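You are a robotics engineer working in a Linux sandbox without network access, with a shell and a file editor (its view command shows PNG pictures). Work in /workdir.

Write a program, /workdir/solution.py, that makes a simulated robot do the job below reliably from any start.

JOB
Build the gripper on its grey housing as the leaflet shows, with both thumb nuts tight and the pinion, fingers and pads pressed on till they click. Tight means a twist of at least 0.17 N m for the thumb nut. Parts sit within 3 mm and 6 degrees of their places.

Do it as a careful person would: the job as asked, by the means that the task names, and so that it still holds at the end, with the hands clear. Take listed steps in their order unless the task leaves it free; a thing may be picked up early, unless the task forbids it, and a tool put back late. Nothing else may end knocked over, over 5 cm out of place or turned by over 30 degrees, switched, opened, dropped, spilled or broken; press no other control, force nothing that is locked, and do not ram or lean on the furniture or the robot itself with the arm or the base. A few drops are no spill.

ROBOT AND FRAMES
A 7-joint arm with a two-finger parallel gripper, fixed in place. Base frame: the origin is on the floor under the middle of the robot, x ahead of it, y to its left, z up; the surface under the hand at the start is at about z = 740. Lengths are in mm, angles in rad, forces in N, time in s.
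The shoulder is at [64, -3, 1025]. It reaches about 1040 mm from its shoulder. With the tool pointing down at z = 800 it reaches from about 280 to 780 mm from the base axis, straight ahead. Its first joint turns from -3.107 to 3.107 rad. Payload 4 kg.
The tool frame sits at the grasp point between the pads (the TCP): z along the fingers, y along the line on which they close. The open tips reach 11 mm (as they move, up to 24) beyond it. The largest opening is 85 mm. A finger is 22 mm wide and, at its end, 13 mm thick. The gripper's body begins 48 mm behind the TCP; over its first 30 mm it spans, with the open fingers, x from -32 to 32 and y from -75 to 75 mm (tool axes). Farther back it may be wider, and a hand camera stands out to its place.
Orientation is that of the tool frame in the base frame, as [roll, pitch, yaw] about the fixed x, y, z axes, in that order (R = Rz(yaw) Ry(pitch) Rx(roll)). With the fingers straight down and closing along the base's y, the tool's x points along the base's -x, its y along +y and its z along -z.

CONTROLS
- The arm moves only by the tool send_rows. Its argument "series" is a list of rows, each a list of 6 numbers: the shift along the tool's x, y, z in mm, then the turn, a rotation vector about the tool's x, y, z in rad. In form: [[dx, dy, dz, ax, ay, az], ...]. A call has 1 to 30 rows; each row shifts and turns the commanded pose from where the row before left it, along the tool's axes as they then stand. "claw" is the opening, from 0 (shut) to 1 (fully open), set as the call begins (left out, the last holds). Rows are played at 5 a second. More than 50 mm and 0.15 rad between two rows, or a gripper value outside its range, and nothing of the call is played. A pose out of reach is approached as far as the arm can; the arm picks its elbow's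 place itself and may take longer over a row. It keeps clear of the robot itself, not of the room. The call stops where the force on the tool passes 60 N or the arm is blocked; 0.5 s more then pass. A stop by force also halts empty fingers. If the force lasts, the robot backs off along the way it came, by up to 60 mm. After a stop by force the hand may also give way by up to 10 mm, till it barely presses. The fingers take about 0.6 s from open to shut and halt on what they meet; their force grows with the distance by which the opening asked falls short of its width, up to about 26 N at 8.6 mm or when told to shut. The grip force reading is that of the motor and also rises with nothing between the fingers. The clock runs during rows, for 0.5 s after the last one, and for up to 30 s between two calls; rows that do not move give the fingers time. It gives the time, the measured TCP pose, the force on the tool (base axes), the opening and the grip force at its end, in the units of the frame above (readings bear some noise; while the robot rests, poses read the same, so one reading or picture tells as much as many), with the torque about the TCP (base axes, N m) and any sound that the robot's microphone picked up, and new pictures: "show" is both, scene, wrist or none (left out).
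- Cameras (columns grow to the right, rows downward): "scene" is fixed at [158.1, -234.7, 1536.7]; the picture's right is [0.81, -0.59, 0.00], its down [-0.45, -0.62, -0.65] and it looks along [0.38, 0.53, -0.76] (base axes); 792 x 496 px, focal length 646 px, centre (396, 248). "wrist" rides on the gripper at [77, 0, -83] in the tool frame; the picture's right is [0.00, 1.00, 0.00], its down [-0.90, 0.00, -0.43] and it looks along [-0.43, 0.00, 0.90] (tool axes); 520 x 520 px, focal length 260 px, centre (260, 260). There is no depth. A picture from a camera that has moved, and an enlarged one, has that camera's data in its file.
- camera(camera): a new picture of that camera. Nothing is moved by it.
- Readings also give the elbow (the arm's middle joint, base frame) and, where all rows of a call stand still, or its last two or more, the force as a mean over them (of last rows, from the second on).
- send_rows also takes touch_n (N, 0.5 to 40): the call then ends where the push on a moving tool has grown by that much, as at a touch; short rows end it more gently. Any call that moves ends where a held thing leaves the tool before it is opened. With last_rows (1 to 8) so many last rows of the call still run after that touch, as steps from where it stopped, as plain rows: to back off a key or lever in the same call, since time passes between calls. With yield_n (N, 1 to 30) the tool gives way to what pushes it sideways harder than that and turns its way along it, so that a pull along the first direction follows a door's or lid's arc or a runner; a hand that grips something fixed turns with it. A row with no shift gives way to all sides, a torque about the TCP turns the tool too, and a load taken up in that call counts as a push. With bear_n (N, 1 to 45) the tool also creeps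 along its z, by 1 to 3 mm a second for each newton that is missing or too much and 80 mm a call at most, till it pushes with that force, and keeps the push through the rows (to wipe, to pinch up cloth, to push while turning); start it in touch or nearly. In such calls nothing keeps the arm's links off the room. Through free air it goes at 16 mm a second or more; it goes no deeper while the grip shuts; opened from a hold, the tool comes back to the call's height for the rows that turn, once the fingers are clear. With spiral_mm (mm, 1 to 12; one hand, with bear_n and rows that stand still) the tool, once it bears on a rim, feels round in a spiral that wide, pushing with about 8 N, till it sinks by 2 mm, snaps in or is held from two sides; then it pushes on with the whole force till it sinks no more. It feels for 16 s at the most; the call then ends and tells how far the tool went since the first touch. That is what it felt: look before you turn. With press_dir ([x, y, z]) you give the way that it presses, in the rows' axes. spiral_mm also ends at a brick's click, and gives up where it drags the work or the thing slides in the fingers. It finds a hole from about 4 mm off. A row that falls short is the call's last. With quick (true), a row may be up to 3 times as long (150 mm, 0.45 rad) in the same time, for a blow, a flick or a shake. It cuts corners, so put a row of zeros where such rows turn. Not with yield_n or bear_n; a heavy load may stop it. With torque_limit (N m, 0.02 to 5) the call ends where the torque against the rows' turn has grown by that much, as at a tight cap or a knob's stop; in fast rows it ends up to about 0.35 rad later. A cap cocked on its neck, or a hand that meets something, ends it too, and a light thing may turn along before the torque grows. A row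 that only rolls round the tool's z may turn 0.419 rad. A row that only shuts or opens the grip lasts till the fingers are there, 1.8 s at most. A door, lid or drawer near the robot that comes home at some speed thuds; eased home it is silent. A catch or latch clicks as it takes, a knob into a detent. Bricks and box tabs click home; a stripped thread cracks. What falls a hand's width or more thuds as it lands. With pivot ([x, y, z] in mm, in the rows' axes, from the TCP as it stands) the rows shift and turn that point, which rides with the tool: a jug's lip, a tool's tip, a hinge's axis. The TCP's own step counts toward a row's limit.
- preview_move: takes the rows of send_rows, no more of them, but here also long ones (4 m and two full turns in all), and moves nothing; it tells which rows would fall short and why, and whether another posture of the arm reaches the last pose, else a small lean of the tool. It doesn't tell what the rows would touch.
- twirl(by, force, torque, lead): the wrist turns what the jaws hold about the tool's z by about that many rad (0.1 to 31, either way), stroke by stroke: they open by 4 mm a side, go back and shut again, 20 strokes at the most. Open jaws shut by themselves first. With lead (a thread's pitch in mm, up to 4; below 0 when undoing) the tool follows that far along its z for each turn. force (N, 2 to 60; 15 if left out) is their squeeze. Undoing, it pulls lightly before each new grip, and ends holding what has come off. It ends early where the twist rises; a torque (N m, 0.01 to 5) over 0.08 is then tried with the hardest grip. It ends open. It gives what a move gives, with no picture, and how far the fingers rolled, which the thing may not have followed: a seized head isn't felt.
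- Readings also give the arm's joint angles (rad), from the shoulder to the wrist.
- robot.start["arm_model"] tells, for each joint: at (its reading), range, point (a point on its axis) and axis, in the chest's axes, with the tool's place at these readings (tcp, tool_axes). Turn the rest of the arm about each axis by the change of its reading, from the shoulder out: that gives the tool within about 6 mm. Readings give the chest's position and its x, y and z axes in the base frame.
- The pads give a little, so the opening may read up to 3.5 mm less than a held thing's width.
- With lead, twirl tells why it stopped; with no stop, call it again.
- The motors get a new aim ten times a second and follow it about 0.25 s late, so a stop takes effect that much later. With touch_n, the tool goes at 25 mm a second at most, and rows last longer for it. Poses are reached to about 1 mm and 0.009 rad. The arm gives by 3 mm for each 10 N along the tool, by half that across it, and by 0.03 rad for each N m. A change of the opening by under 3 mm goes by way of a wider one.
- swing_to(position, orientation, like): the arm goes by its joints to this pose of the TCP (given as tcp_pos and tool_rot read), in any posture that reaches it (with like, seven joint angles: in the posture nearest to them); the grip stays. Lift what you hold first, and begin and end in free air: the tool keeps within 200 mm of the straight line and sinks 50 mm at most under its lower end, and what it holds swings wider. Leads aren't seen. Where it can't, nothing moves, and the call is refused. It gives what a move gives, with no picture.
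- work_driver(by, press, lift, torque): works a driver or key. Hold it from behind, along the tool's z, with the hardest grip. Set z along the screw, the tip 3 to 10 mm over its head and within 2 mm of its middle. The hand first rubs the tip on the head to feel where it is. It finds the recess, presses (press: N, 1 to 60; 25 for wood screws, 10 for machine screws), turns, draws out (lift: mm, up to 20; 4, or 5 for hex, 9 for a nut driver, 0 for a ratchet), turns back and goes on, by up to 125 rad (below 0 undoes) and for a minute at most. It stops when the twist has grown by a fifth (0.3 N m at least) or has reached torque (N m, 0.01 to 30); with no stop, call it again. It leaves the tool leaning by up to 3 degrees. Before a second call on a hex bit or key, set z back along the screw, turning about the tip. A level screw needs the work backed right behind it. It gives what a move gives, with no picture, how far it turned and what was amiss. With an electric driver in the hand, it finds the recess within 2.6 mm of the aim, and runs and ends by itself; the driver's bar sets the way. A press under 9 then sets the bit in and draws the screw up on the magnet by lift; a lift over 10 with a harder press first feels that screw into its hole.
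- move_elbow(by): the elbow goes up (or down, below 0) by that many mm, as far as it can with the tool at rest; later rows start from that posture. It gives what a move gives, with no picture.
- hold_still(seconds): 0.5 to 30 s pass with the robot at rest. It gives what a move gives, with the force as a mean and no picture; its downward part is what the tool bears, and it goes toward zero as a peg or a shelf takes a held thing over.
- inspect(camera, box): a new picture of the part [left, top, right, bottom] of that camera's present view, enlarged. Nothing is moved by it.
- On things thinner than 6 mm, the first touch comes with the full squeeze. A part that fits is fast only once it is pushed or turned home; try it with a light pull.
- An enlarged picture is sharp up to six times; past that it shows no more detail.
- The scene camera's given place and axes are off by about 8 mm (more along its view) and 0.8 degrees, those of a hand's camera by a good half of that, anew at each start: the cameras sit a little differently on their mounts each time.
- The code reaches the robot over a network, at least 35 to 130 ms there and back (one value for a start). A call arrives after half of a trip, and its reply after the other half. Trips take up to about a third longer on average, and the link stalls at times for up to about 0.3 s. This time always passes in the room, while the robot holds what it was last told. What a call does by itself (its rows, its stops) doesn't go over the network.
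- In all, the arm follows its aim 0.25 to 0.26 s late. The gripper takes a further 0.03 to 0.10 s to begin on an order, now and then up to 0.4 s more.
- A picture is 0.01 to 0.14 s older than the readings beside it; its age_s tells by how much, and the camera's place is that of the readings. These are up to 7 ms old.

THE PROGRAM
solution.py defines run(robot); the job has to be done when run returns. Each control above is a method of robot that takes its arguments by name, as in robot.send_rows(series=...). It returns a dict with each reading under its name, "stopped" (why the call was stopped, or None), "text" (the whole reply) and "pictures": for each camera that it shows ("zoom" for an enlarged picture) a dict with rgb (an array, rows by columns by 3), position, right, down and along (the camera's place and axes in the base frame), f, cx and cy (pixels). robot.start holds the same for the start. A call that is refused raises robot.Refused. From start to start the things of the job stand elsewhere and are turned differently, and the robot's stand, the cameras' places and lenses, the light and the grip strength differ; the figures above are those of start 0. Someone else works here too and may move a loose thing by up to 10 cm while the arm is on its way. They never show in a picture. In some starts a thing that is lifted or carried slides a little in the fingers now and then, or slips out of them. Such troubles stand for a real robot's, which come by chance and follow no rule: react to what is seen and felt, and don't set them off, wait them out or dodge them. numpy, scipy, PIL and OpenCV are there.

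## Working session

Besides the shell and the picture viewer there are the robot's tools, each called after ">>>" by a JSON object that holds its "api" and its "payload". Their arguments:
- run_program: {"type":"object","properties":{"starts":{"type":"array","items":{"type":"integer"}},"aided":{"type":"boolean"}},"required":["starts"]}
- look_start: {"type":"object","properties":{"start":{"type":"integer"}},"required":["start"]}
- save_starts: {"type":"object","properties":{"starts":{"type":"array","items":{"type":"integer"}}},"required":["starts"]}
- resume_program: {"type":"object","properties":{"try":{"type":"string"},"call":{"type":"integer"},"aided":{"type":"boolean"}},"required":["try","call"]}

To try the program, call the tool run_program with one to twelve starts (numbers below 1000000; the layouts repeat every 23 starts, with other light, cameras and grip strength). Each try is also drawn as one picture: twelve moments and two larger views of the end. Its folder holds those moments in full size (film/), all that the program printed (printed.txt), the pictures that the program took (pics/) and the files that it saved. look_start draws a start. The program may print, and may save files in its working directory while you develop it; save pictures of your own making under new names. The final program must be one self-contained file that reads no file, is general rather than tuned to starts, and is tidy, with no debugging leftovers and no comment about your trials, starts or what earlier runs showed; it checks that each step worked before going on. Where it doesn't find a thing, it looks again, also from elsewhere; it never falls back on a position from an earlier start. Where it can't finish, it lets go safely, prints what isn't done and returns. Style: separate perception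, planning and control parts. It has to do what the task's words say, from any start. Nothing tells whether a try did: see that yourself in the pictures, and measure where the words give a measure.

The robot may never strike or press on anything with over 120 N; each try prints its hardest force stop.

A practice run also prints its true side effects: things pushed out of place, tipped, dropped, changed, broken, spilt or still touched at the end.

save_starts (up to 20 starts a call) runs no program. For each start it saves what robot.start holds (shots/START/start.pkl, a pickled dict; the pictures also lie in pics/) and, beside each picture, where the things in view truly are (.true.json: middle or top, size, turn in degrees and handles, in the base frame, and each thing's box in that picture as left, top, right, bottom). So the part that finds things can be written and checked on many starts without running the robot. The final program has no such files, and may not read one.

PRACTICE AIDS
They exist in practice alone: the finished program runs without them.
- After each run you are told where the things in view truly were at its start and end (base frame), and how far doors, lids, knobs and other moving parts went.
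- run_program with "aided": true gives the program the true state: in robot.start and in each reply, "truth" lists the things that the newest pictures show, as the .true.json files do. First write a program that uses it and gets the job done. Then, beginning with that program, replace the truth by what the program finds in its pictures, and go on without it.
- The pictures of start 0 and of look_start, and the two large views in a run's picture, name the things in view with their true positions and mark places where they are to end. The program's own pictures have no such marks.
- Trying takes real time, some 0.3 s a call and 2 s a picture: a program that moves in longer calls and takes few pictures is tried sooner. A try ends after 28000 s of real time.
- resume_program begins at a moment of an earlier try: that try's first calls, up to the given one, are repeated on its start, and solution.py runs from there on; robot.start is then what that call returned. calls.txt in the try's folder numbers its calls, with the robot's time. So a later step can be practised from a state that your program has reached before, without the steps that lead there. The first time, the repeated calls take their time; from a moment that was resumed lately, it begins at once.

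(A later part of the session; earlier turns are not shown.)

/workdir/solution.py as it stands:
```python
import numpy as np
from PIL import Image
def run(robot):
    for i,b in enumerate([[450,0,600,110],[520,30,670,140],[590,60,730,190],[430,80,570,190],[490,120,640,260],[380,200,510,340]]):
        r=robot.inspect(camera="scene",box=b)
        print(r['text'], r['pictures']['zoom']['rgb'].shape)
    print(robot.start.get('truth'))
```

View /workdir/pics/m0.png

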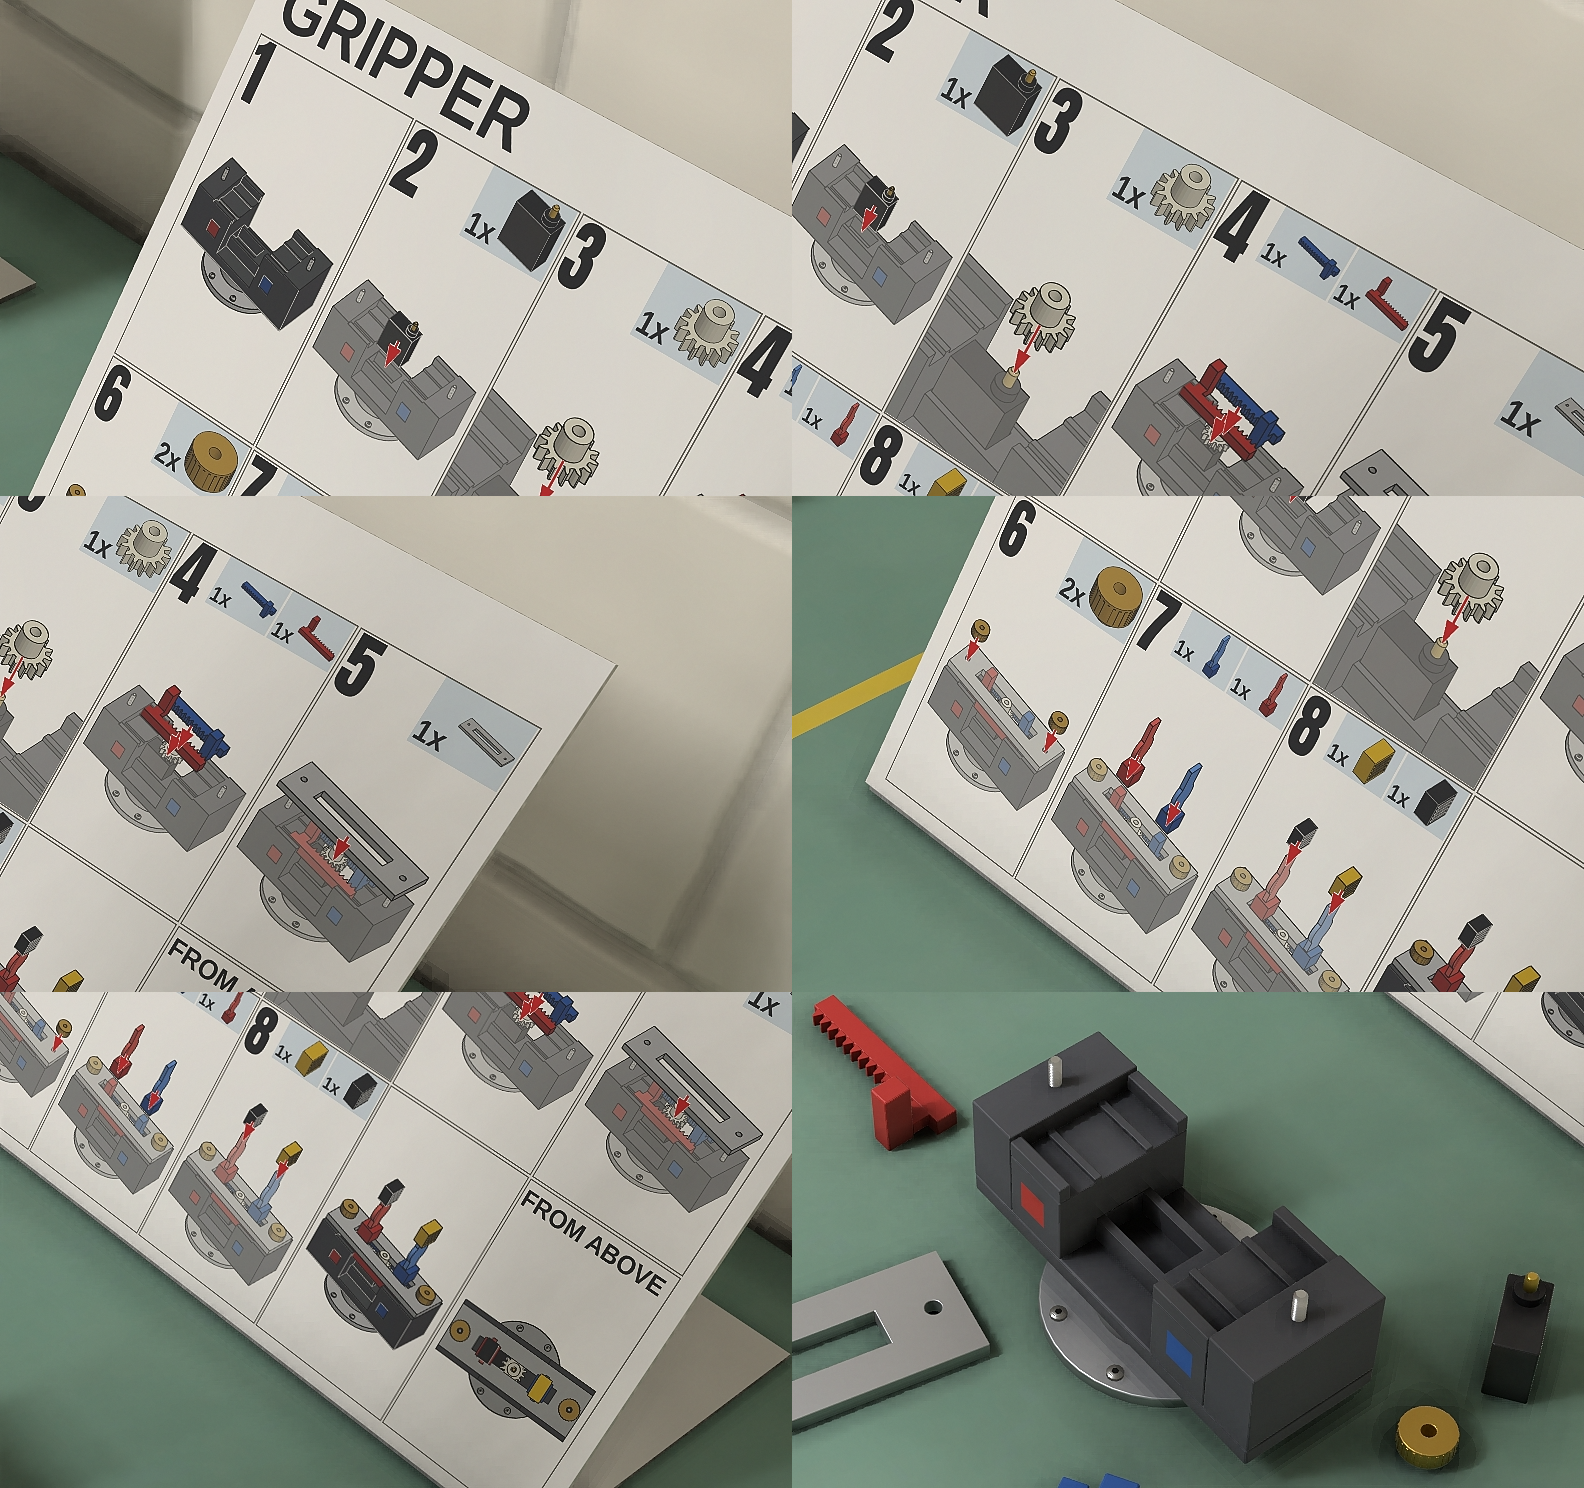

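```bash
mkdir -p /workdir/dev; cd /workdir; cat > dev/base0.py <<'E'
import numpy as np, pickle, time
from scipy.spatial.transform import Rotation as Rot
def RPY(r): return Rot.from_euler('xyz',r).as_matrix()
def Rz(a): return Rot.from_euler('z',a).as_matrix()
DOWN=np.diag([-1.,1,-1])
CAMP=np.array([77,0,-83.]); CAMR=np.array([[0,1,0],[-0.9019,0,-0.432],[-0.432,0,0.9019]]).T
class Arm:
    def __init__(s,robot):
        s.r=robot; s.log=[]; s.take(robot.start); s.cp=s.p.copy(); s.cR=s.R.copy()
    def take(s,d):
        if 'tcp_pos' in d:
            s.d=d; s.p=np.array(d['tcp_pos']); s.R=RPY(d['tool_rot'])
        return d
    def rows(s,p,R,step=45,ang=0.14):
        rv=Rot.from_matrix(s.R.T@R).as_rotvec()
        n=int(max(1,np.ceil(np.linalg.norm(p-s.p)/step),np.ceil(np.linalg.norm(rv)/ang)))
        out=[];Rc=s.R
        for i in range(n):
            out.append(list(Rc.T@(p-s.p)/n)+list(rv/n)); Rc=Rc@Rot.from_rotvec(rv/n).as_matrix()
        return [[float(x) for x in r] for r in out]
    def go(s,p,R,**k):
        p=np.array(p,float)
        rows=s.rows(p,R)
        while rows:
            d=s.take(s.r.send_rows(series=rows[:30],**k)); rows=rows[30:]
        print('go',np.round(p,1),'err',np.round(s.p-p,2),np.round(Rot.from_matrix(s.R@R.T).as_rotvec(),4),d['stopped'],np.round(d['joint angles'],2))
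        return d
    def look(s,pt,R,dist,ray,half,name):
        """tool at R; the point lies at dist along the camera ray (tool axes)"""
        ray=np.array(ray,float); ray/=np.linalg.norm(ray)
        s.go(np.array(pt)-R@(CAMP+dist*ray),R)
        return s.zoom(pt,half,name)
    def zoom(s,pt,half,name):
        q=CAMR.T@(s.R.T@(np.array(pt)-s.p)-CAMP); u=260+259.6*q[:2]/q[2]; h=max(43,259.6*half/q[2])
        box=[int(max(0,u[0]-h)),int(max(0,u[1]-h)),int(min(520,u[0]+h)),int(min(520,u[1]+h))]
        d=s.r.inspect(camera='wrist',box=box)
        z=dict(d['pictures']['zoom']); z['name']=name; z['tcp']=s.p; z['R']=s.R; z['box']=box
        s.log.append(z); return z
    def save(s): pickle.dump(s.log,open('log.pkl','wb'))
E
cat dev/base0.py > solution.py; cat >> solution.py <<'E'
def Ry(a): return Rot.from_euler('y',a).as_matrix()
def run(robot):
    a=Arm(robot)
    T=robot.start['truth']
    H=np.array([545,245,790.])
    for yaw in (0,0.8,1.57,-0.8,-1.57):
        a.look(H,Rz(yaw)@DOWN,230,[0,0,1],115,'housing')
    for yaw in (0,1.2,-1.2):
        a.look(H,Rz(yaw)@Ry(-0.6)@DOWN,260,[-0.1,0,1],115,'housing')
    d=robot.camera(camera='wrist'); print(d.keys(), d['text'])
    a.go(a.p+[0,0,50],DOWN)
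    a.save()
E
```

```text
(no output)
```

>>> {"api": "run_program", "payload": {"starts": [0], "aided": true}}

```text
start 0: the program ran to its end; ended at 24 s after 18 calls; force stops 0; side effects: none; picture: runs/004_start0/film.png
truly, at the start (base frame, mm): servo middle [670.0, 104.0, 764.0], turned 35.0 degrees; slotted cover middle [407.0, 291.0, 744.0], turned -11.0 degrees; toothed rack middle [542.0, 411.0, 757.0], turned 92.0 degrees; toothed rack middle [443.0, 130.0, 757.0], turned -150.0 degrees; pinion middle [655.0, 439.0, 749.0], turned 7.0 degrees; gripper finger middle [417.0, 553.0, 783.0], turned -137.0 degrees; rubber pad middle [479.0, 476.0, 752.0], turned -86.0 degrees; thumb nut middle [655.0, -7.0, 747.0], turned -10.0 degrees; gripper finger middle [518.0, 35.0, 783.0], turned 54.0 degrees; sensor pad middle [575.0, -100.0, 752.0], turned 160.0 degrees; thumb nut middle [610.0, 94.0, 747.0], turned 4.0 degrees
truly, at the end (base frame, mm): servo middle [670.0, 104.0, 764.0], turned 35.0 degrees; slotted cover middle [407.0, 291.0, 744.0], turned -11.0 degrees; toothed rack middle [542.0, 411.0, 757.0], turned 92.0 degrees; toothed rack middle [443.0, 130.0, 757.0], turned -150.0 degrees; pinion middle [655.0, 439.0, 749.0], turned 7.0 degrees; gripper finger middle [417.0, 553.0, 783.0], turned -137.0 degrees; rubber pad middle [479.0, 476.0, 752.0], turned -86.0 degrees; thumb nut middle [655.0, -7.0, 747.0], turned -10.0 degrees; gripper finger middle [518.0, 35.0, 783.0], turned 54.0 degrees; sensor pad middle [575.0, -100.0, 752.0], turned 160.0 degrees; thumb nut middle [610.0, 94.0, 747.0], turned 4.0 degrees; leaflet middle [875.0, 290.0, 873.0], turned -88.0 degrees
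go [622. 245. 937.] err [-3.1  0.6  1.1] [0.0016 0.003  0.0006] None [ 0.44  0.81  0.07  0.98 -0.05  1.36  2.76]
go [598.6 300.2 937. ] err [ 1.95 -0.94 -0.2 ] [-0.0053 -0.0054 -0.0054] None [ 0.18  0.98 -0.93  0.92  0.74  1.51  3.06]
go [545.1 322.  937. ] err [ 34.94 -13.3   -0.4 ] [-4.000e-04 -1.600e-03 -4.804e-01] None [ 0.15  1.37 -1.94  0.99  1.61  1.99  3.06]
go [598.6 189.8 937. ] err [ 0.35 -1.06 -1.8 ] [ 0.0012  0.0017 -0.0066] None [-0.17  1.15 -1.51  1.16  1.16  1.68  1.34]
go [545.1 168.  937. ] err [-0.46  0.6  -0.5 ] [-0.002  -0.0016  0.0024] None [-0.28  1.03 -1.46  1.41  1.03  1.56  0.48]
go [488.  245.  963.9] err [0.71 0.2  2.51] [-0.0013 -0.003   0.0067] None [-0.13  0.89 -1.58  1.98  1.52  1.47  1.27]
go [524.3 191.9 963.9] err [-1.04 -2.36 -1.59] [0.0017 0.0043 0.0018] None [-0.56  1.52 -2.14  1.84  1.42  1.5   3.  ]
go [524.3 298.1 963.9] err [ 2.06  0.06 -1.09] [ 0.0045  0.0022 -0.0099] None [ 0.53  0.97 -0.83  1.    1.06  1.86  0.74]
dict_keys(['stopped', 'text', 'taken', 'truth', 'pictures']) taken
go [ 526.4  298.2 1012.8] err [-0.6 -0.2  2.2] [-0.0016 -0.005   0.0076] None [ 0.08  0.93 -1.35  1.08  0.91  1.69  2.02]
```

```bash
cd /workdir; ls runs/004_start0 runs/004_start0/pics; cat runs/004_start0/calls.txt; cat > dev/mont.py <<'E'
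import sys,glob
from PIL import Image
def mont(files,out,cols=3,size=None):
    ims=[Image.open(f).convert('RGB') if isinstance(f,str) else Image.fromarray(f) for f in files]
    if size: ims=[i.resize((size,int(size*i.size[1]/i.size[0])),Image.LANCZOS) for i in ims]
    w=max(i.size[0] for i in ims);h=max(i.size[1] for i in ims)
    W=Image.new('RGB',(w*cols,h*((len(ims)+cols-1)//cols)))
    for j,x in enumerate(ims): W.paste(x,((j%cols)*w,(j//cols)*h))
    W.save(out); print(W.size)
if __name__=='__main__':
    mont(sys.argv[3:],'/workdir/pics/m0.png',int(sys.argv[1]),int(sys.argv[2]) or None)
E
python3 dev/mont.py 3 0 runs/004_start0/pics/*zoom.png runs/004_start0/pics/01*wrist.png
```

```text
runs/004_start0:
calls.txt
film
film.png
log.pkl
pics
printed.txt
solution.py

runs/004_start0/pics:
000_scene.json
000_scene.png
000_wrist.json
000_wrist.png
002_zoom.json
002_zoom.png
004_zoom.json
004_zoom.png
007_zoom.json
007_zoom.png
009_zoom.json
009_zoom.png
012_zoom.json
012_zoom.png
014_zoom.json
014_zoom.png
017_zoom.json
017_zoom.png
019_zoom.json
019_zoom.png
020_wrist.json
020_wrist.png
1 2.2 s send_rows
2 2.2 s inspect
3 4.4 s send_rows
4 4.5 s inspect
5 6.3 s send_rows
6 6.3 s inspect
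7 9.7 s send_rows
8 9.8 s inspect
9 11.8 s send_rows
10 11.8 s inspect
11 14.8 s send_rows
12 14.9 s inspect
13 17.4 s send_rows
14 17.5 s inspect
15 21.7 s send_rows
16 21.8 s inspect
17 21.8 s camera
18 24.4 s send_rowsTraceback (most recent call last):
  File "/workdir/dev/mont.py", line 11, in <module>
    mont(sys.argv[3:],'/workdir/pics/m0.png',int(sys.argv[1]),int(sys.argv[2]) or None)
    ~~~~^^^^^^^^^^^^^^^^^^^^^^^^^^^^^^^^^^^^^^^^^^^^^^^^^^^^^^^^^^^^^^^^^^^^^^^^^^^^^^^
  File "/workdir/dev/mont.py", line 4, in mont
    ims=[Image.open(f).convert('RGB') if isinstance(f,str) else Image.fromarray(f) for f in files]
         ~~~~~~~~~~^^^
    fp = builtins.open(filename, "rb")
FileNotFoundError: [Errno 2] No such file or directory: 'runs/004_start0/pics/01*wrist.png'
```

View /workdir/pics/m0.png

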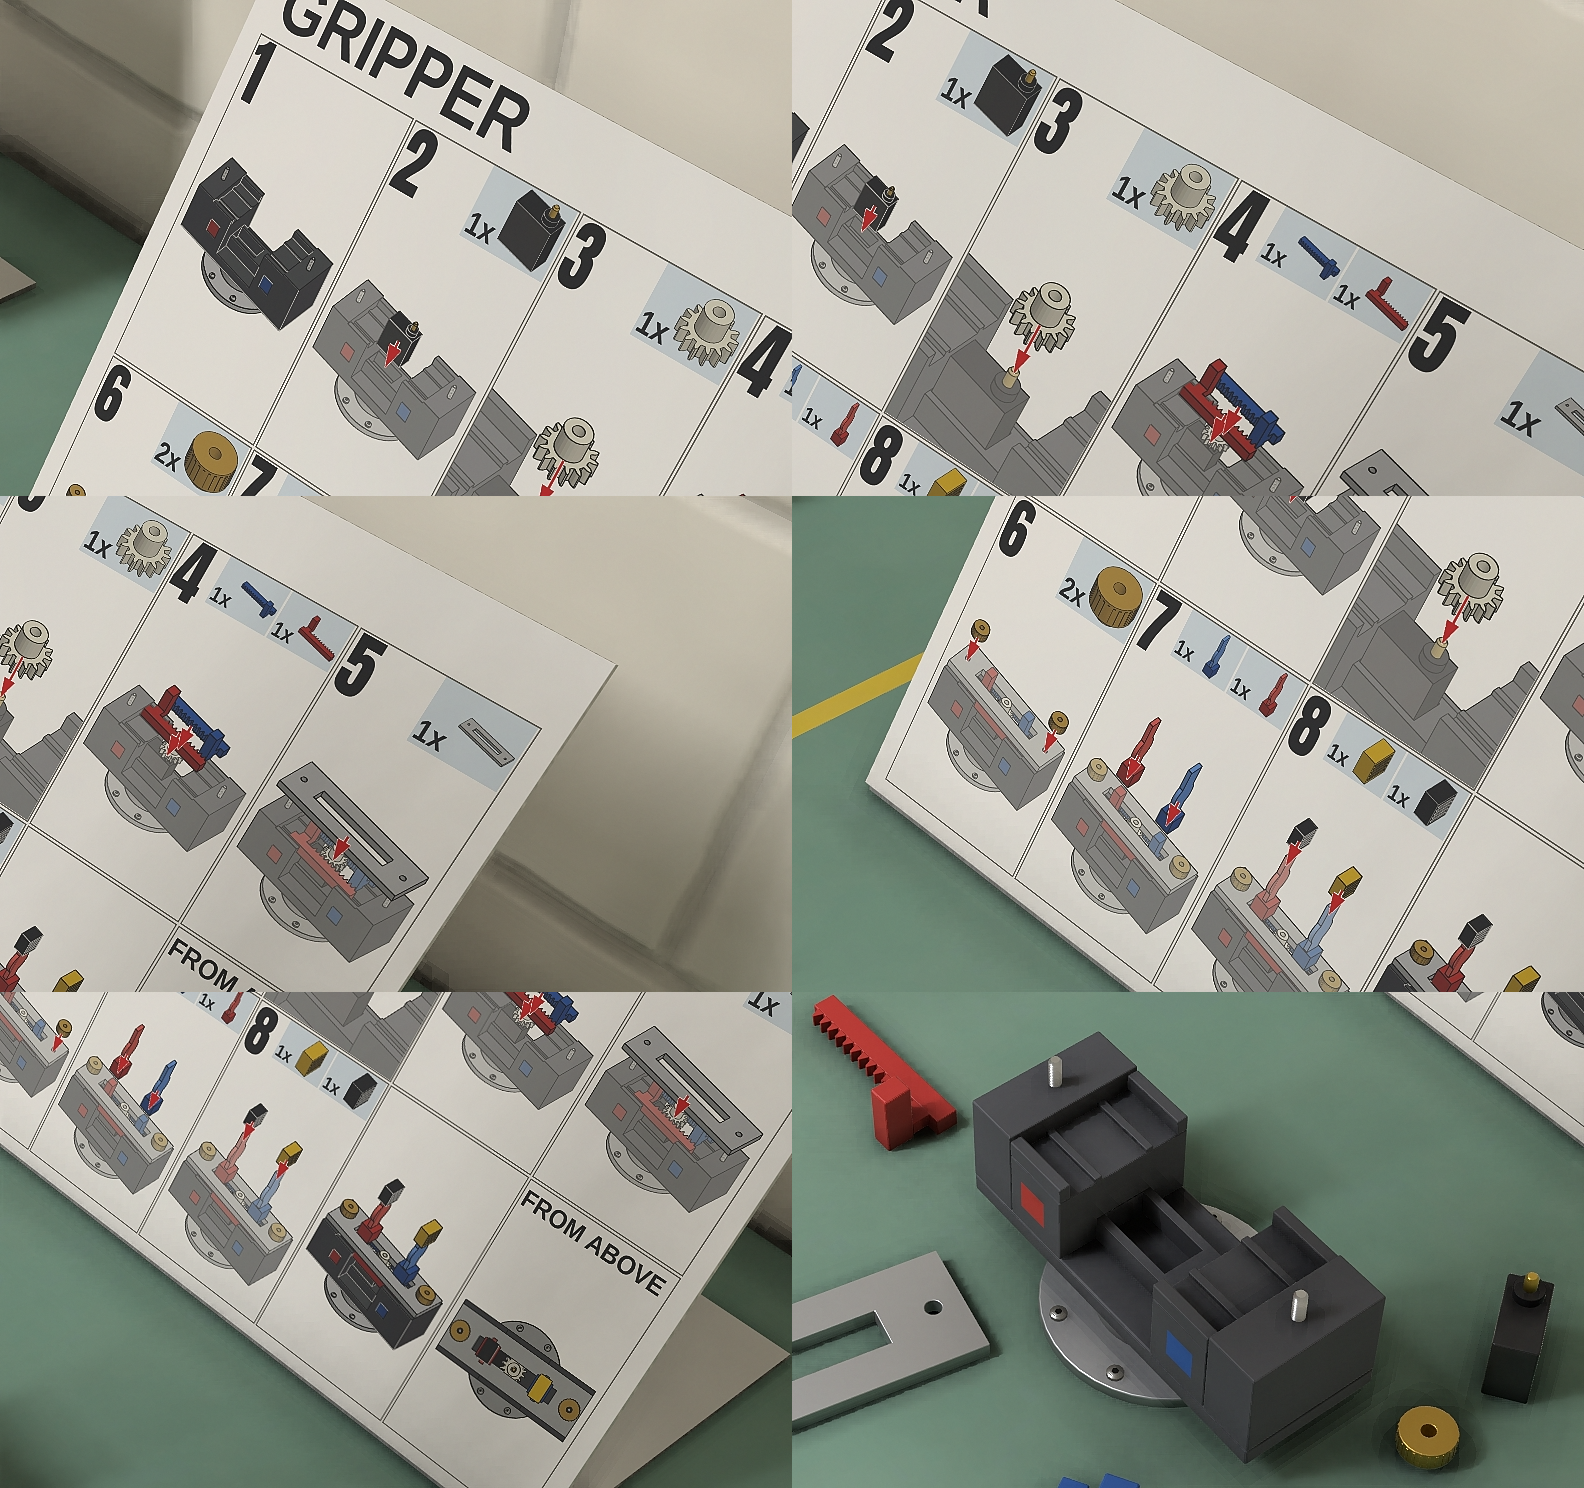

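```bash
cd /workdir; python3 dev/mont.py 3 0 runs/004_start0/pics/*zoom.png runs/004_start0/pics/020_wrist.png; cat runs/004_start0/pics/002_zoom.json
```

```text
(1560, 1560)
{"position": [542.4, 246.7, 1021.4], "right": [-0.0004, 1.0, 0.0012], "down": [0.9031, -0.0001, 0.4294], "along": [0.4294, 0.0013, -0.9031], "f": 473.6, "cx": 262.7, "cy": 474.4, "age_s": 0.048}
```

View /workdir/pics/m0.png

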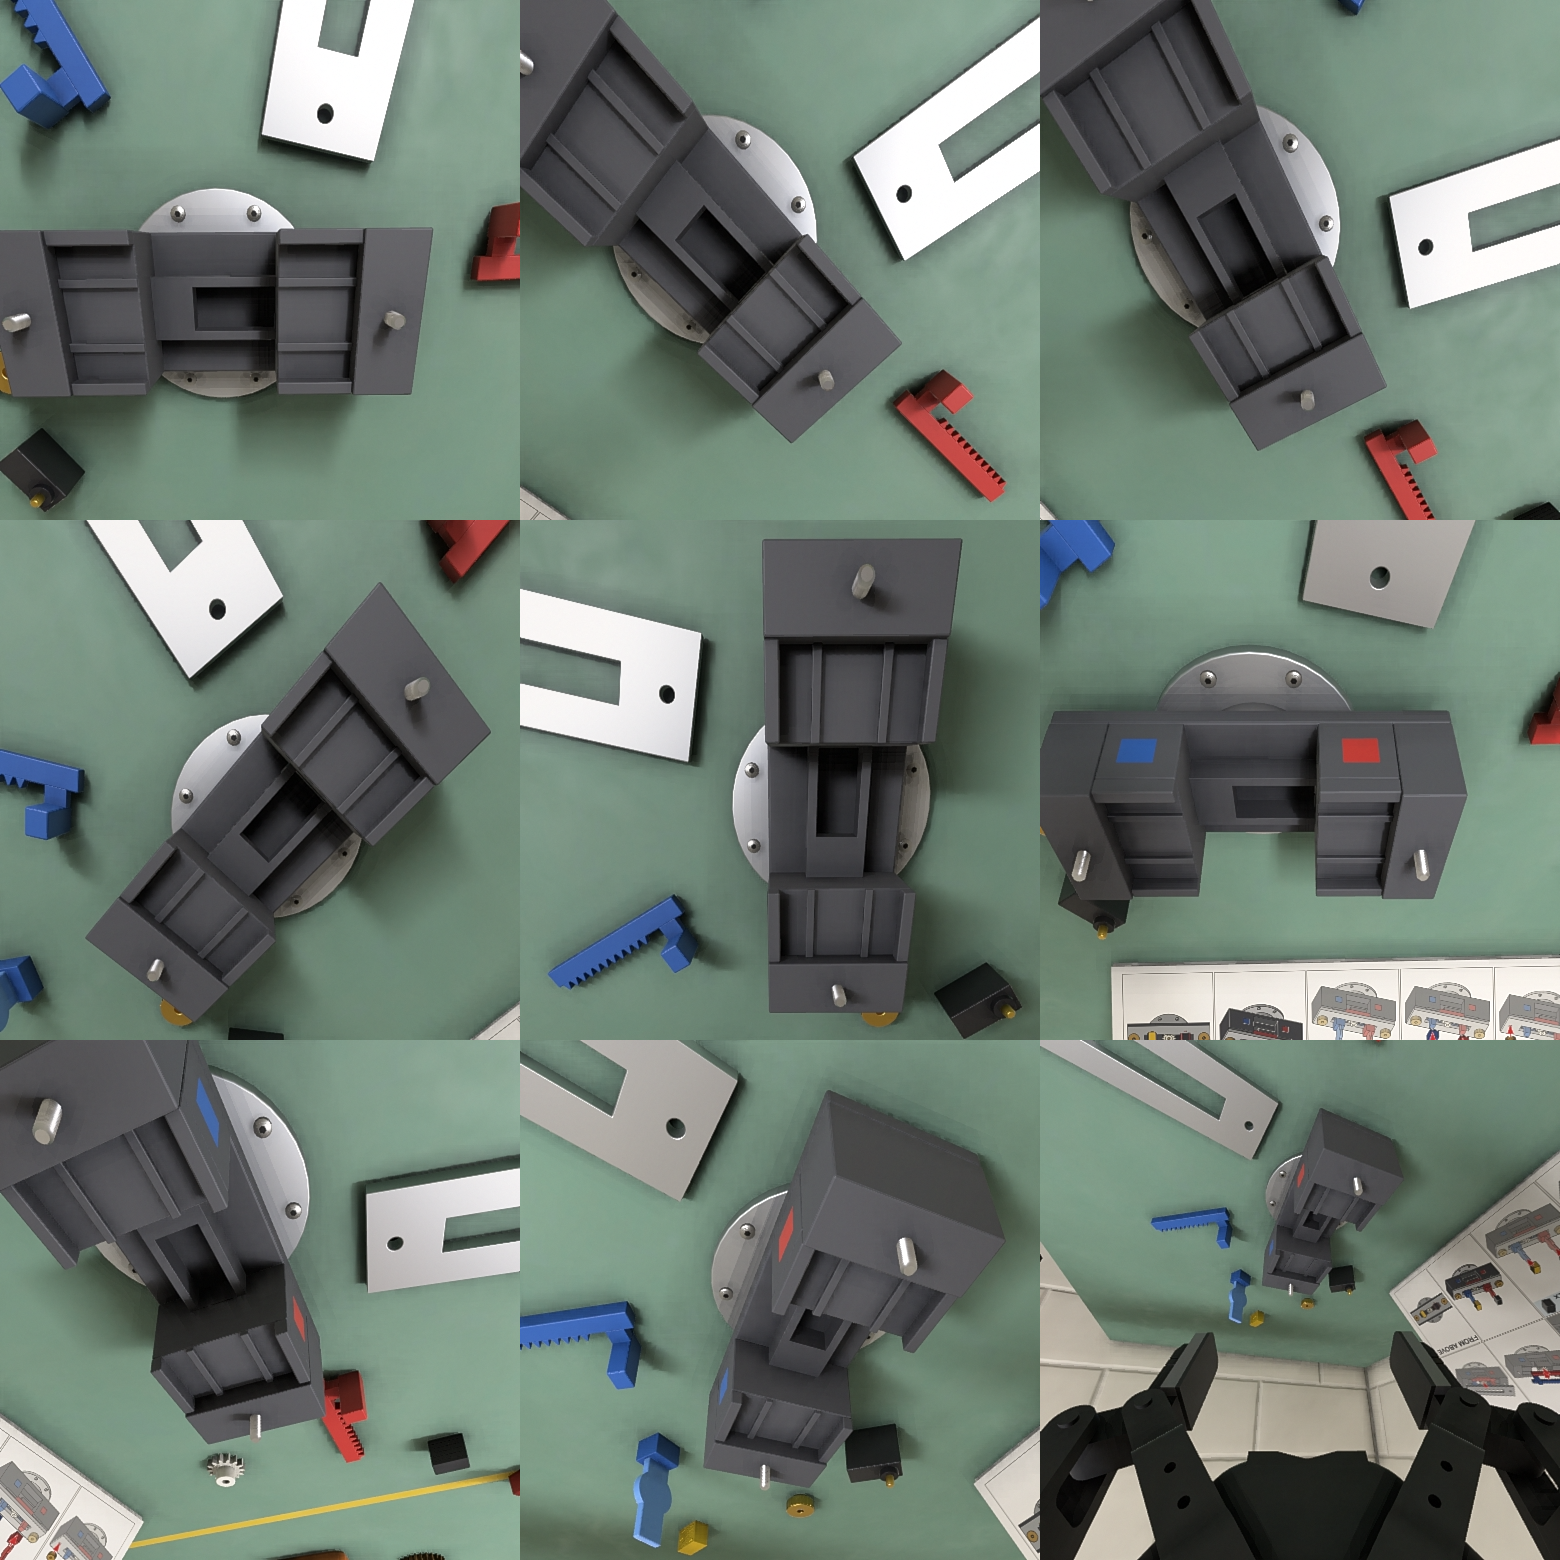

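```bash
cd /workdir; cat >> dev/base0.py <<'E'
def Ry(a): return Rot.from_euler('y',a).as_matrix()
def Rx(a): return Rot.from_euler('x',a).as_matrix()
class Kin:
    def __init__(s,start):
        m=start['arm_model']; s.at=np.array(m['at']); s.rng=np.array(m['range']); c=np.array(start['chest position'])
        s.pt=np.array(m['point'])+c; s.ax=np.array(m['axis']); s.ax/=np.linalg.norm(s.ax,axis=1)[:,None]
        s.tcp=np.array(m['tcp'])+c; s.R=np.array(m['tool_axes']).T
    def fk(s,q):
        R=np.eye(3);t=np.zeros(3);P=[];A=[]
        Rs=Rot.from_rotvec(s.ax*(q-s.at)[:,None]).as_matrix()
        for i in range(7):
            P.append(R@s.pt[i]+t);A.append(R@s.ax[i])
            t=t+R@(s.pt[i]-Rs[i]@s.pt[i]);R=R@Rs[i]
        return R@s.tcp+t,R@s.R,np.array(P),np.array(A)
    def ik(s,p,R):
        j1=np.arctan2(p[1],p[0]-60); yaw=np.arctan2(-R[1,0],-R[0,0])
        best=None
        for j3 in (0,.4,-.4,.8,-.8):
            q=np.array([j1,.6,j3,1.4,0,1.2,(yaw-j1)%(2*np.pi)-np.pi])
            for it in range(40):
                pp,RR,P,A=s.fk(q)
                e=np.r_[(p-pp)/300,Rot.from_matrix(R@RR.T).as_rotvec()]
                J=np.vstack([np.cross(A,pp-P).T/300,A.T]);J[:,2]=0
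                dq=J.T@np.linalg.solve(J@J.T+1e-3*np.eye(6),e); q=q+dq*min(1,.4/np.abs(dq).max())
                if np.abs(e).max()<1e-3:break
            q=(q+np.pi)%(2*np.pi)-np.pi
            if np.abs(e).max()<3e-3 and (q>s.rng[:,0]+.1).all() and (q<s.rng[:,1]-.1).all(): return q
def swing(s,p,R):
    p=np.array(p,float)
    q=s.k.ik(p,R)
    if q is None: print('no ik',p); return False
    try: d=s.take(s.r.swing_to(position=p.tolist(),orientation=Rot.from_matrix(R).as_euler('xyz').tolist(),like=q.tolist()))
    except s.r.Refused as e: print('refused',e); return False
    print('swing',np.round(p,1),'err',np.round(s.p-p,2),np.round(Rot.from_matrix(s.R@R.T).as_rotvec(),4),d['stopped'],np.round(d['joint angles'],2),np.round(q,2),d['time_s'])
    return True
Arm.swing=swing
E
cat dev/base0.py > solution.py; cat >> solution.py <<'E'
def run(robot):
    a=Arm(robot); a.k=Kin(robot.start)
    def sr(rows,**k):
        d=a.take(robot.send_rows(series=rows,**k)); print(rows[0],len(rows),d['time_s'],d['tcp_pos'],d['tool_rot'],d['force'],d['joint angles']); return d
    Z=[0]*6
    a.swing([545,245,900],Rz(1.57)@DOWN); print(a.d['text'])
    for i in range(3): sr([Z])
    for i in range(6): sr([[0.3,0,0,0,0,0]])
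    for i in range(6): sr([[-0.3,0,0,0,0,0]])
    for i in range(4): sr([[0,0.3,0,0,0,0]])
    for i in range(4): sr([[0,-0.3,0,0,0,0]])
    for i in range(3): sr([[0,0,5,0,0,0]])
    for i in range(3): sr([[0,0,-5,0,0,0]])
    for i in range(4): sr([[0,0,0,0.003,0,0]])
    for i in range(4): sr([[0,0,0,0,0,0.003]])
    sr([[0,0,-40,0,0,0]]*2)
    sr([Z]);sr([Z]*5)
    print(a.d['text'])
    a.swing([545,245,900],Rz(-1.57)@DOWN)
    for i in range(2): sr([Z])
    a.swing([545,245,900],Rz(3.14)@DOWN)
    for i in range(2): sr([Z])
    a.swing([545,245,900],Rz(0.2)@DOWN)
    for i in range(2): sr([Z])
    sr([[0,0,-10,0,0,0]]*3)
    sr([[0,0,10,0,0,0]]*3)
    print(robot.preview_move(series=[[0,0,0,0,0,1.]])['text'])
E
```

```text
(no output)
```

>>> {"api": "run_program", "payload": {"starts": [0]}}

```text
start 0: the program ran to its end; ended at 78 s after 53 calls; force stops 0; side effects: none; picture: runs/005_start0/film.png
truly, at the start (base frame, mm): servo middle [670.0, 104.0, 764.0], turned 35.0 degrees; slotted cover middle [407.0, 291.0, 744.0], turned -11.0 degrees; toothed rack middle [542.0, 411.0, 757.0], turned 92.0 degrees; toothed rack middle [443.0, 130.0, 757.0], turned -150.0 degrees; pinion middle [655.0, 439.0, 749.0], turned 7.0 degrees; gripper finger middle [417.0, 553.0, 783.0], turned -137.0 degrees; rubber pad middle [479.0, 476.0, 752.0], turned -86.0 degrees; thumb nut middle [655.0, -7.0, 747.0], turned -10.0 degrees; gripper finger middle [518.0, 35.0, 783.0], turned 54.0 degrees; sensor pad middle [575.0, -100.0, 752.0], turned 160.0 degrees; thumb nut middle [610.0, 94.0, 747.0], turned 4.0 degrees
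truly, at the end (base frame, mm): servo middle [670.0, 104.0, 764.0], turned 35.0 degrees; slotted cover middle [407.0, 291.0, 744.0], turned -11.0 degrees; toothed rack middle [542.0, 411.0, 757.0], turned 92.0 degrees; toothed rack middle [443.0, 130.0, 757.0], turned -150.0 degrees; pinion middle [655.0, 439.0, 749.0], turned 7.0 degrees; rubber pad middle [479.0, 476.0, 752.0], turned -86.0 degrees; thumb nut middle [655.0, -7.0, 747.0], turned -10.0 degrees; gripper finger middle [518.0, 35.0, 783.0], turned 54.0 degrees; sensor pad middle [575.0, -100.0, 752.0], turned 160.0 degrees; thumb nut middle [610.0, 94.0, 747.0], turned 4.0 degrees; leaflet middle [875.0, 290.0, 873.0], turned -88.0 degrees
1.386, -0.028, 1.077, -2.023]
[0, 0, -40, 0, 0, 0] 2 43.2 [540.8, 245.9, 981.0] [-3.124, 0.0, -1.586] [0.6, -0.7, -1.2] [0.506, 0.585, 0.058, 1.26, -0.024, 1.281, -2.039]
[0, 0, 0, 0, 0, 0] 1 44.0 [540.6, 245.8, 980.6] [-3.126, 0.0, -1.586] [-0.3, -0.9, 0.4] [0.506, 0.585, 0.056, 1.26, -0.024, 1.283, -2.039]
[0, 0, 0, 0, 0, 0] 5 45.5 [540.6, 245.8, 980.5] [-3.126, 0.0, -1.586] [0.5, 0.7, -1.0] [0.506, 0.585, 0.056, 1.26, -0.024, 1.283, -2.039]
time_s: 45.5
tcp_pos: [540.6, 245.8, 980.5]
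tool_rot: [-3.126, 0.0, -1.586]
force: [0.5, 0.7, -1.0]
mean force: [-0.07, -0.17, 0.13]
ft_torque: [0.03, 0.0, -0.01]
opening: 85.4
finger_force: 0.1
joint angles: [0.506, 0.585, 0.056, 1.26, -0.024, 1.283, -2.039]
elbow: [266.7, 107.9, 1375.6]
joints allow a turn about the tool's z of: [1.571, -5.76]
chest position: [-0.0, -0.0, 1024.6]
chest axes: [[1.0, 0.0, 0.0], [0.0, 1.0, 0.0], [0.0, 0.0, 1.0]]
swing [545. 245. 900.] err [-0.2  0.  -0.1] [-0.002  -0.0026 -0.0006] None [ 0.44  0.68 -0.04  1.37  0.03  1.1   1.08] [0.47 0.68 0.   1.37 0.   1.1  1.11] 55.3
[0, 0, 0, 0, 0, 0] 1 56.1 [544.8, 245.0, 899.9] [3.139, 0.002, 1.571] [0.7, 0.0, 0.2] [0.445, 0.677, -0.04, 1.368, 0.031, 1.096, 1.08]
[0, 0, 0, 0, 0, 0] 1 56.9 [544.8, 245.0, 900.0] [3.139, 0.002, 1.571] [0.8, -0.7, 0.1] [0.445, 0.677, -0.04, 1.368, 0.031, 1.096, 1.08]
swing [545. 245. 900.] err [-0.1 -0.3  0. ] [0.0036 0.002  0.0016] None [ 0.48  0.68  0.02  1.37 -0.02  1.1  -0.45] [ 0.47  0.68  0.    1.37  0.    1.1  -0.47] 62.2
[0, 0, 0, 0, 0, 0] 1 63.0 [544.9, 244.7, 900.0] [-3.138, 0.002, 0.0] [-0.7, -1.3, -0.5] [0.475, 0.675, 0.019, 1.368, -0.017, 1.098, -0.45]
[0, 0, 0, 0, 0, 0] 1 63.7 [544.9, 244.7, 899.9] [-3.138, 0.002, 0.0] [0.2, 0.4, -0.1] [0.475, 0.675, 0.019, 1.368, -0.017, 1.098, -0.45]
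swing [545. 245. 900.] err [ 0.1 -0.1  0.1] [0.0035 0.0007 0.0026] None [ 0.42  0.68 -0.08  1.37  0.05  1.1   2.84] [0.47 0.68 0.   1.37 0.   1.1  2.88] 74.0
[0, 0, 0, 0, 0, 0] 1 74.8 [545.1, 244.8, 899.9] [3.138, 0.0, -2.939] [0.4, -0.4, -0.2] [0.419, 0.679, -0.077, 1.367, 0.051, 1.096, 2.841]
[0, 0, 0, 0, 0, 0] 1 75.6 [545.1, 244.8, 900.0] [3.138, 0.0, -2.939] [1.1, -0.2, 0.6] [0.419, 0.679, -0.077, 1.367, 0.051, 1.096, 2.841]
[0, 0, -10, 0, 0, 0] 3 76.8 [545.2, 243.2, 931.5] [3.138, 0.0, -2.939] [0.1, 0.0, 0.4] [0.431, 0.644, -0.052, 1.321, 0.03, 1.176, 2.859]
[0, 0, 10, 0, 0, 0] 3 78.0 [545.2, 244.7, 900.3] [3.138, 0.0, -2.939] [0.1, -0.8, 1.0] [0.429, 0.679, -0.058, 1.365, 0.037, 1.098, 2.852]
every row is in reach
```

```bash
cd /workdir; head -56 runs/005_start0/printed.txt | cut -c1-170
```

```text
swing [545. 245. 900.] err [ 0.1 -0.1  0.3] [0.004  0.0016 0.0026] None [ 0.48  0.68  0.03  1.37 -0.03  1.1  -2.01] [ 0.47  0.68  0.    1.37  0.    1.1  -2.04] 12.9
time_s: 12.9
tcp_pos: [545.1, 244.9, 900.3]
tool_rot: [3.14, 0.004, -1.569]
force: [0.9, -0.1, -0.5]
ft_torque: [-0.03, -0.01, -0.03]
opening: 85.4
finger_force: 0.1
joint angles: [0.48, 0.675, 0.03, 1.368, -0.026, 1.098, -2.014]
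elbow: [293.8, 115.5, 1352.0]
chest position: [-0.0, -0.0, 1024.6]
chest axes: [[1.0, 0.0, 0.0], [0.0, 1.0, 0.0], [0.0, 0.0, 1.0]]
[0, 0, 0, 0, 0, 0] 1 13.7 [545.0, 245.0, 900.2] [3.14, 0.004, -1.569] [-0.6, -0.3, 0.4] [0.48, 0.675, 0.03, 1.368, -0.024, 1.098, -2.014]
[0, 0, 0, 0, 0, 0] 1 14.5 [545.0, 245.0, 900.2] [3.14, 0.004, -1.569] [-0.1, 0.4, -1.0] [0.48, 0.675, 0.03, 1.368, -0.024, 1.098, -2.014]
[0, 0, 0, 0, 0, 0] 1 15.3 [545.0, 245.0, 900.2] [3.14, 0.004, -1.569] [0.5, 0.6, -0.1] [0.48, 0.675, 0.03, 1.368, -0.024, 1.098, -2.014]
[0.3, 0, 0, 0, 0, 0] 1 16.1 [545.1, 245.0, 899.2] [3.14, 0.004, -1.569] [0.4, 0.7, 0.2] [0.48, 0.677, 0.03, 1.37, -0.026, 1.096, -2.014]
[0.3, 0, 0, 0, 0, 0] 1 16.9 [544.3, 245.6, 898.9] [3.14, 0.004, -1.569] [-0.1, 0.5, -0.3] [0.482, 0.675, 0.03, 1.372, -0.026, 1.094, -2.016]
[0.3, 0, 0, 0, 0, 0] 1 17.6 [544.6, 244.2, 899.2] [3.14, 0.004, -1.569] [-0.5, 0.0, 0.3] [0.478, 0.675, 0.03, 1.374, -0.026, 1.093, -2.012]
[0.3, 0, 0, 0, 0, 0] 1 18.4 [545.4, 243.6, 899.4] [3.14, 0.004, -1.569] [0.0, 0.3, -0.1] [0.476, 0.675, 0.03, 1.372, -0.026, 1.094, -2.011]
[0.3, 0, 0, 0, 0, 0] 1 19.2 [545.3, 243.5, 900.2] [3.14, 0.004, -1.569] [-0.2, -1.0, -1.0] [0.478, 0.675, 0.03, 1.37, -0.026, 1.098, -2.011]
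[0.3, 0, 0, 0, 0, 0] 1 20.0 [545.3, 243.6, 900.3] [3.14, 0.004, -1.569] [0.2, 0.2, 0.2] [0.478, 0.675, 0.03, 1.37, -0.026, 1.098, -2.011]
[-0.3, 0, 0, 0, 0, 0] 1 20.8 [544.6, 242.6, 900.1] [3.14, 0.004, -1.569] [0.5, 0.8, -0.1] [0.476, 0.672, 0.03, 1.374, -0.026, 1.094, -2.011]
[-0.3, 0, 0, 0, 0, 0] 1 21.5 [545.2, 243.7, 900.4] [3.14, 0.004, -1.569] [-1.3, -0.5, -0.4] [0.478, 0.675, 0.03, 1.368, -0.026, 1.098, -2.011]
[-0.3, 0, 0, 0, 0, 0] 1 22.3 [545.2, 243.6, 900.2] [3.14, 0.004, -1.569] [-0.7, -0.5, -0.6] [0.478, 0.675, 0.03, 1.37, -0.026, 1.098, -2.011]
[-0.3, 0, 0, 0, 0, 0] 1 23.1 [544.9, 244.1, 899.4] [3.14, 0.004, -1.569] [-0.3, 1.4, -0.3] [0.48, 0.675, 0.03, 1.374, -0.026, 1.094, -2.012]
[-0.3, 0, 0, 0, 0, 0] 1 23.9 [544.2, 245.7, 899.3] [3.14, 0.004, -1.569] [0.6, -0.4, 0.0] [0.482, 0.675, 0.03, 1.372, -0.026, 1.094, -2.016]
[-0.3, 0, 0, 0, 0, 0] 1 24.6 [545.6, 245.8, 899.3] [3.14, 0.004, -1.569] [-0.3, 0.2, -0.7] [0.482, 0.679, 0.031, 1.365, -0.026, 1.098, -2.014]
[0, 0.3, 0, 0, 0, 0] 1 25.5 [545.1, 245.0, 899.0] [3.14, 0.004, -1.569] [0.5, 0.0, 0.5] [0.48, 0.677, 0.031, 1.37, -0.026, 1.094, -2.014]
[0, 0.3, 0, 0, 0, 0] 1 26.2 [544.1, 245.5, 899.2] [3.14, 0.004, -1.569] [0.2, 0.0, 0.4] [0.482, 0.675, 0.031, 1.372, -0.026, 1.094, -2.016]
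[0, 0.3, 0, 0, 0, 0] 1 27.0 [544.2, 245.5, 899.3] [3.14, 0.004, -1.569] [0.2, 0.2, 0.0] [0.482, 0.675, 0.031, 1.372, -0.026, 1.094, -2.014]
[0, 0.3, 0, 0, 0, 0] 1 27.8 [543.5, 244.7, 900.5] [3.14, 0.004, -1.569] [0.4, 0.4, 1.5] [0.482, 0.672, 0.031, 1.374, -0.026, 1.094, -2.014]
[0, -0.3, 0, 0, 0, 0] 1 28.6 [543.4, 244.8, 900.3] [3.14, 0.004, -1.569] [0.5, 0.3, 0.5] [0.482, 0.672, 0.031, 1.374, -0.026, 1.094, -2.014]
[0, -0.3, 0, 0, 0, 0] 1 29.4 [544.3, 244.9, 899.1] [3.14, 0.004, -1.569] [0.6, 0.0, -0.6] [0.482, 0.675, 0.031, 1.372, -0.026, 1.094, -2.014]
[0, -0.3, 0, 0, 0, 0] 1 30.2 [545.1, 244.5, 900.3] [3.14, 0.004, -1.569] [-0.3, -0.1, -0.3] [0.48, 0.675, 0.031, 1.368, -0.026, 1.098, -2.012]
[0, -0.3, 0, 0, 0, 0] 1 30.9 [545.9, 243.9, 899.3] [3.14, 0.004, -1.569] [0.4, -0.2, 0.0] [0.478, 0.677, 0.031, 1.368, -0.026, 1.096, -2.011]
[0, 0, 5, 0, 0, 0] 1 31.7 [544.8, 244.5, 894.8] [3.14, 0.004, -1.569] [-0.2, -0.1, 0.3] [0.48, 0.682, 0.031, 1.375, -0.028, 1.086, -2.012]
[0, 0, 5, 0, 0, 0] 1 32.5 [545.3, 244.4, 889.3] [3.14, 0.004, -1.569] [-0.1, 0.4, -0.8] [0.48, 0.688, 0.031, 1.382, -0.028, 1.072, -2.011]
[0, 0, 5, 0, 0, 0] 1 33.3 [545.2, 244.8, 884.9] [3.14, 0.004, -1.569] [1.4, -0.2, -0.5] [0.48, 0.693, 0.033, 1.389, -0.028, 1.059, -2.011]
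[0, 0, -5, 0, 0, 0] 1 34.1 [544.8, 244.1, 889.0] [3.14, 0.004, -1.569] [-0.3, -0.2, 0.0] [0.482, 0.688, 0.033, 1.386, -0.028, 1.068, -2.011]
[0, 0, -5, 0, 0, 0] 1 34.9 [544.2, 244.2, 894.2] [3.14, 0.004, -1.569] [0.5, 0.1, 0.5] [0.482, 0.681, 0.033, 1.381, -0.028, 1.08, -2.011]
[0, 0, -5, 0, 0, 0] 1 35.6 [544.4, 244.0, 899.9] [-3.141, 0.004, -1.569] [-1.0, 0.1, 0.3] [0.482, 0.674, 0.035, 1.374, -0.03, 1.093, -2.011]
[0, 0, 0, 0.003, 0, 0] 1 36.4 [544.5, 244.3, 899.4] [-3.137, -0.002, -1.569] [0.3, -0.5, -0.8] [0.489, 0.672, 0.038, 1.377, -0.023, 1.087, -2.018]
[0, 0, 0, 0.003, 0, 0] 1 37.3 [544.7, 244.3, 899.2] [-3.137, -0.002, -1.569] [-0.1, 0.4, -0.5] [0.489, 0.674, 0.038, 1.377, -0.023, 1.087, -2.018]
[0, 0, 0, 0.003, 0, 0] 1 38.1 [544.0, 245.1, 899.0] [-3.137, -0.002, -1.569] [-0.1, 0.4, -0.3] [0.49, 0.672, 0.038, 1.379, -0.023, 1.086, -2.019]
[0, 0, 0, 0.003, 0, 0] 1 39.0 [544.0, 245.5, 899.2] [-3.137, -0.002, -1.569] [-0.5, -0.5, 0.6] [0.492, 0.672, 0.038, 1.377, -0.023, 1.087, -2.019]
[0, 0, 0, 0, 0, 0.003] 1 39.8 [544.0, 245.5, 899.3] [-3.137, -0.002, -1.569] [-0.2, 0.3, -0.1] [0.49, 0.672, 0.038, 1.377, -0.023, 1.087, -2.019]
[0, 0, 0, 0, 0, 0.003] 1 40.6 [543.6, 245.9, 900.3] [-3.131, 0.007, -1.578] [0.5, 0.1, -0.1] [0.49, 0.667, 0.04, 1.388, -0.028, 1.077, -2.025]
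[0, 0, 0, 0, 0, 0.003] 1 41.4 [544.6, 245.1, 900.1] [-3.131, 0.005, -1.578] [-0.4, 0.1, -0.4] [0.489, 0.667, 0.04, 1.384, -0.028, 1.077, -2.023]
[0, 0, 0, 0, 0, 0.003] 1 42.2 [544.5, 245.2, 900.0] [-3.131, 0.005, -1.578] [-0.4, -0.1, -0.2] [0.489, 0.667, 0.04, 1.386, -0.028, 1.077, -2.023]
[0, 0, -40, 0, 0, 0] 2 43.2 [540.8, 245.9, 981.0] [-3.124, 0.0, -1.586] [0.6, -0.7, -1.2] [0.506, 0.585, 0.058, 1.26, -0.024, 1.281, -2.039]
[0, 0, 0, 0, 0, 0] 1 44.0 [540.6, 245.8, 980.6] [-3.126, 0.0, -1.586] [-0.3, -0.9, 0.4] [0.506, 0.585, 0.056, 1.26, -0.024, 1.283, -2.039]
[0, 0, 0, 0, 0, 0] 5 45.5 [540.6, 245.8, 980.5] [-3.126, 0.0, -1.586] [0.5, 0.7, -1.0] [0.506, 0.585, 0.056, 1.26, -0.024, 1.283, -2.039]
time_s: 45.5
tcp_pos: [540.6, 245.8, 980.5]
tool_rot: [-3.126, 0.0, -1.586]
force: [0.5, 0.7, -1.0]
```

```bash
cd /workdir; cat >> dev/base0.py <<'E'
def look2(s,pt,R,dist,ray,half,name):
    ray=np.array(ray,float); ray/=np.linalg.norm(ray)
    if s.swing(np.array(pt)-R@(CAMP+dist*ray),R): return s.zoom(pt,half,name)
Arm.look=look2
E
cat dev/base0.py > solution.py; cat >> solution.py <<'E'
def run(robot):
    a=Arm(robot); a.k=Kin(robot.start)
    T=robot.start['truth']
    H=np.array([545,225,800.])
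    for yaw,tilt in ((0.1,0),(1.57,0),(3.14,0),(-1.57,0),(0.1,-.7),(3.14,-.5),(2.3,-.5),(-2.3,-.5),(-0.8,-.6)):
        if a.look(H,Rz(yaw)@Ry(tilt)@DOWN,230,[0,0,1],110,'housing'):
            for dy in (-60,0,60): a.zoom(H+[0,dy,10],45,'housing')
    a.save()
    for t in T:
        c=np.array(t['centre']); half=max(t['size'])*.62; y0=np.radians(t['yaw'])
        for yaw,tilt in ((0,0),(0,-.85),(1.57,-.85),(3.14,-.85),(-1.57,-.85)):
            if t['name'] in('thumb nut','pinion') and abs(yaw)>2: continue
            z=a.look(c,Rz(y0+yaw)@Ry(tilt)@DOWN,210 if tilt==0 else 250,[0,0,1],half,t['name'])
            if z: z['truth']=t
    a.save()
E
```

```text
(no output)
```

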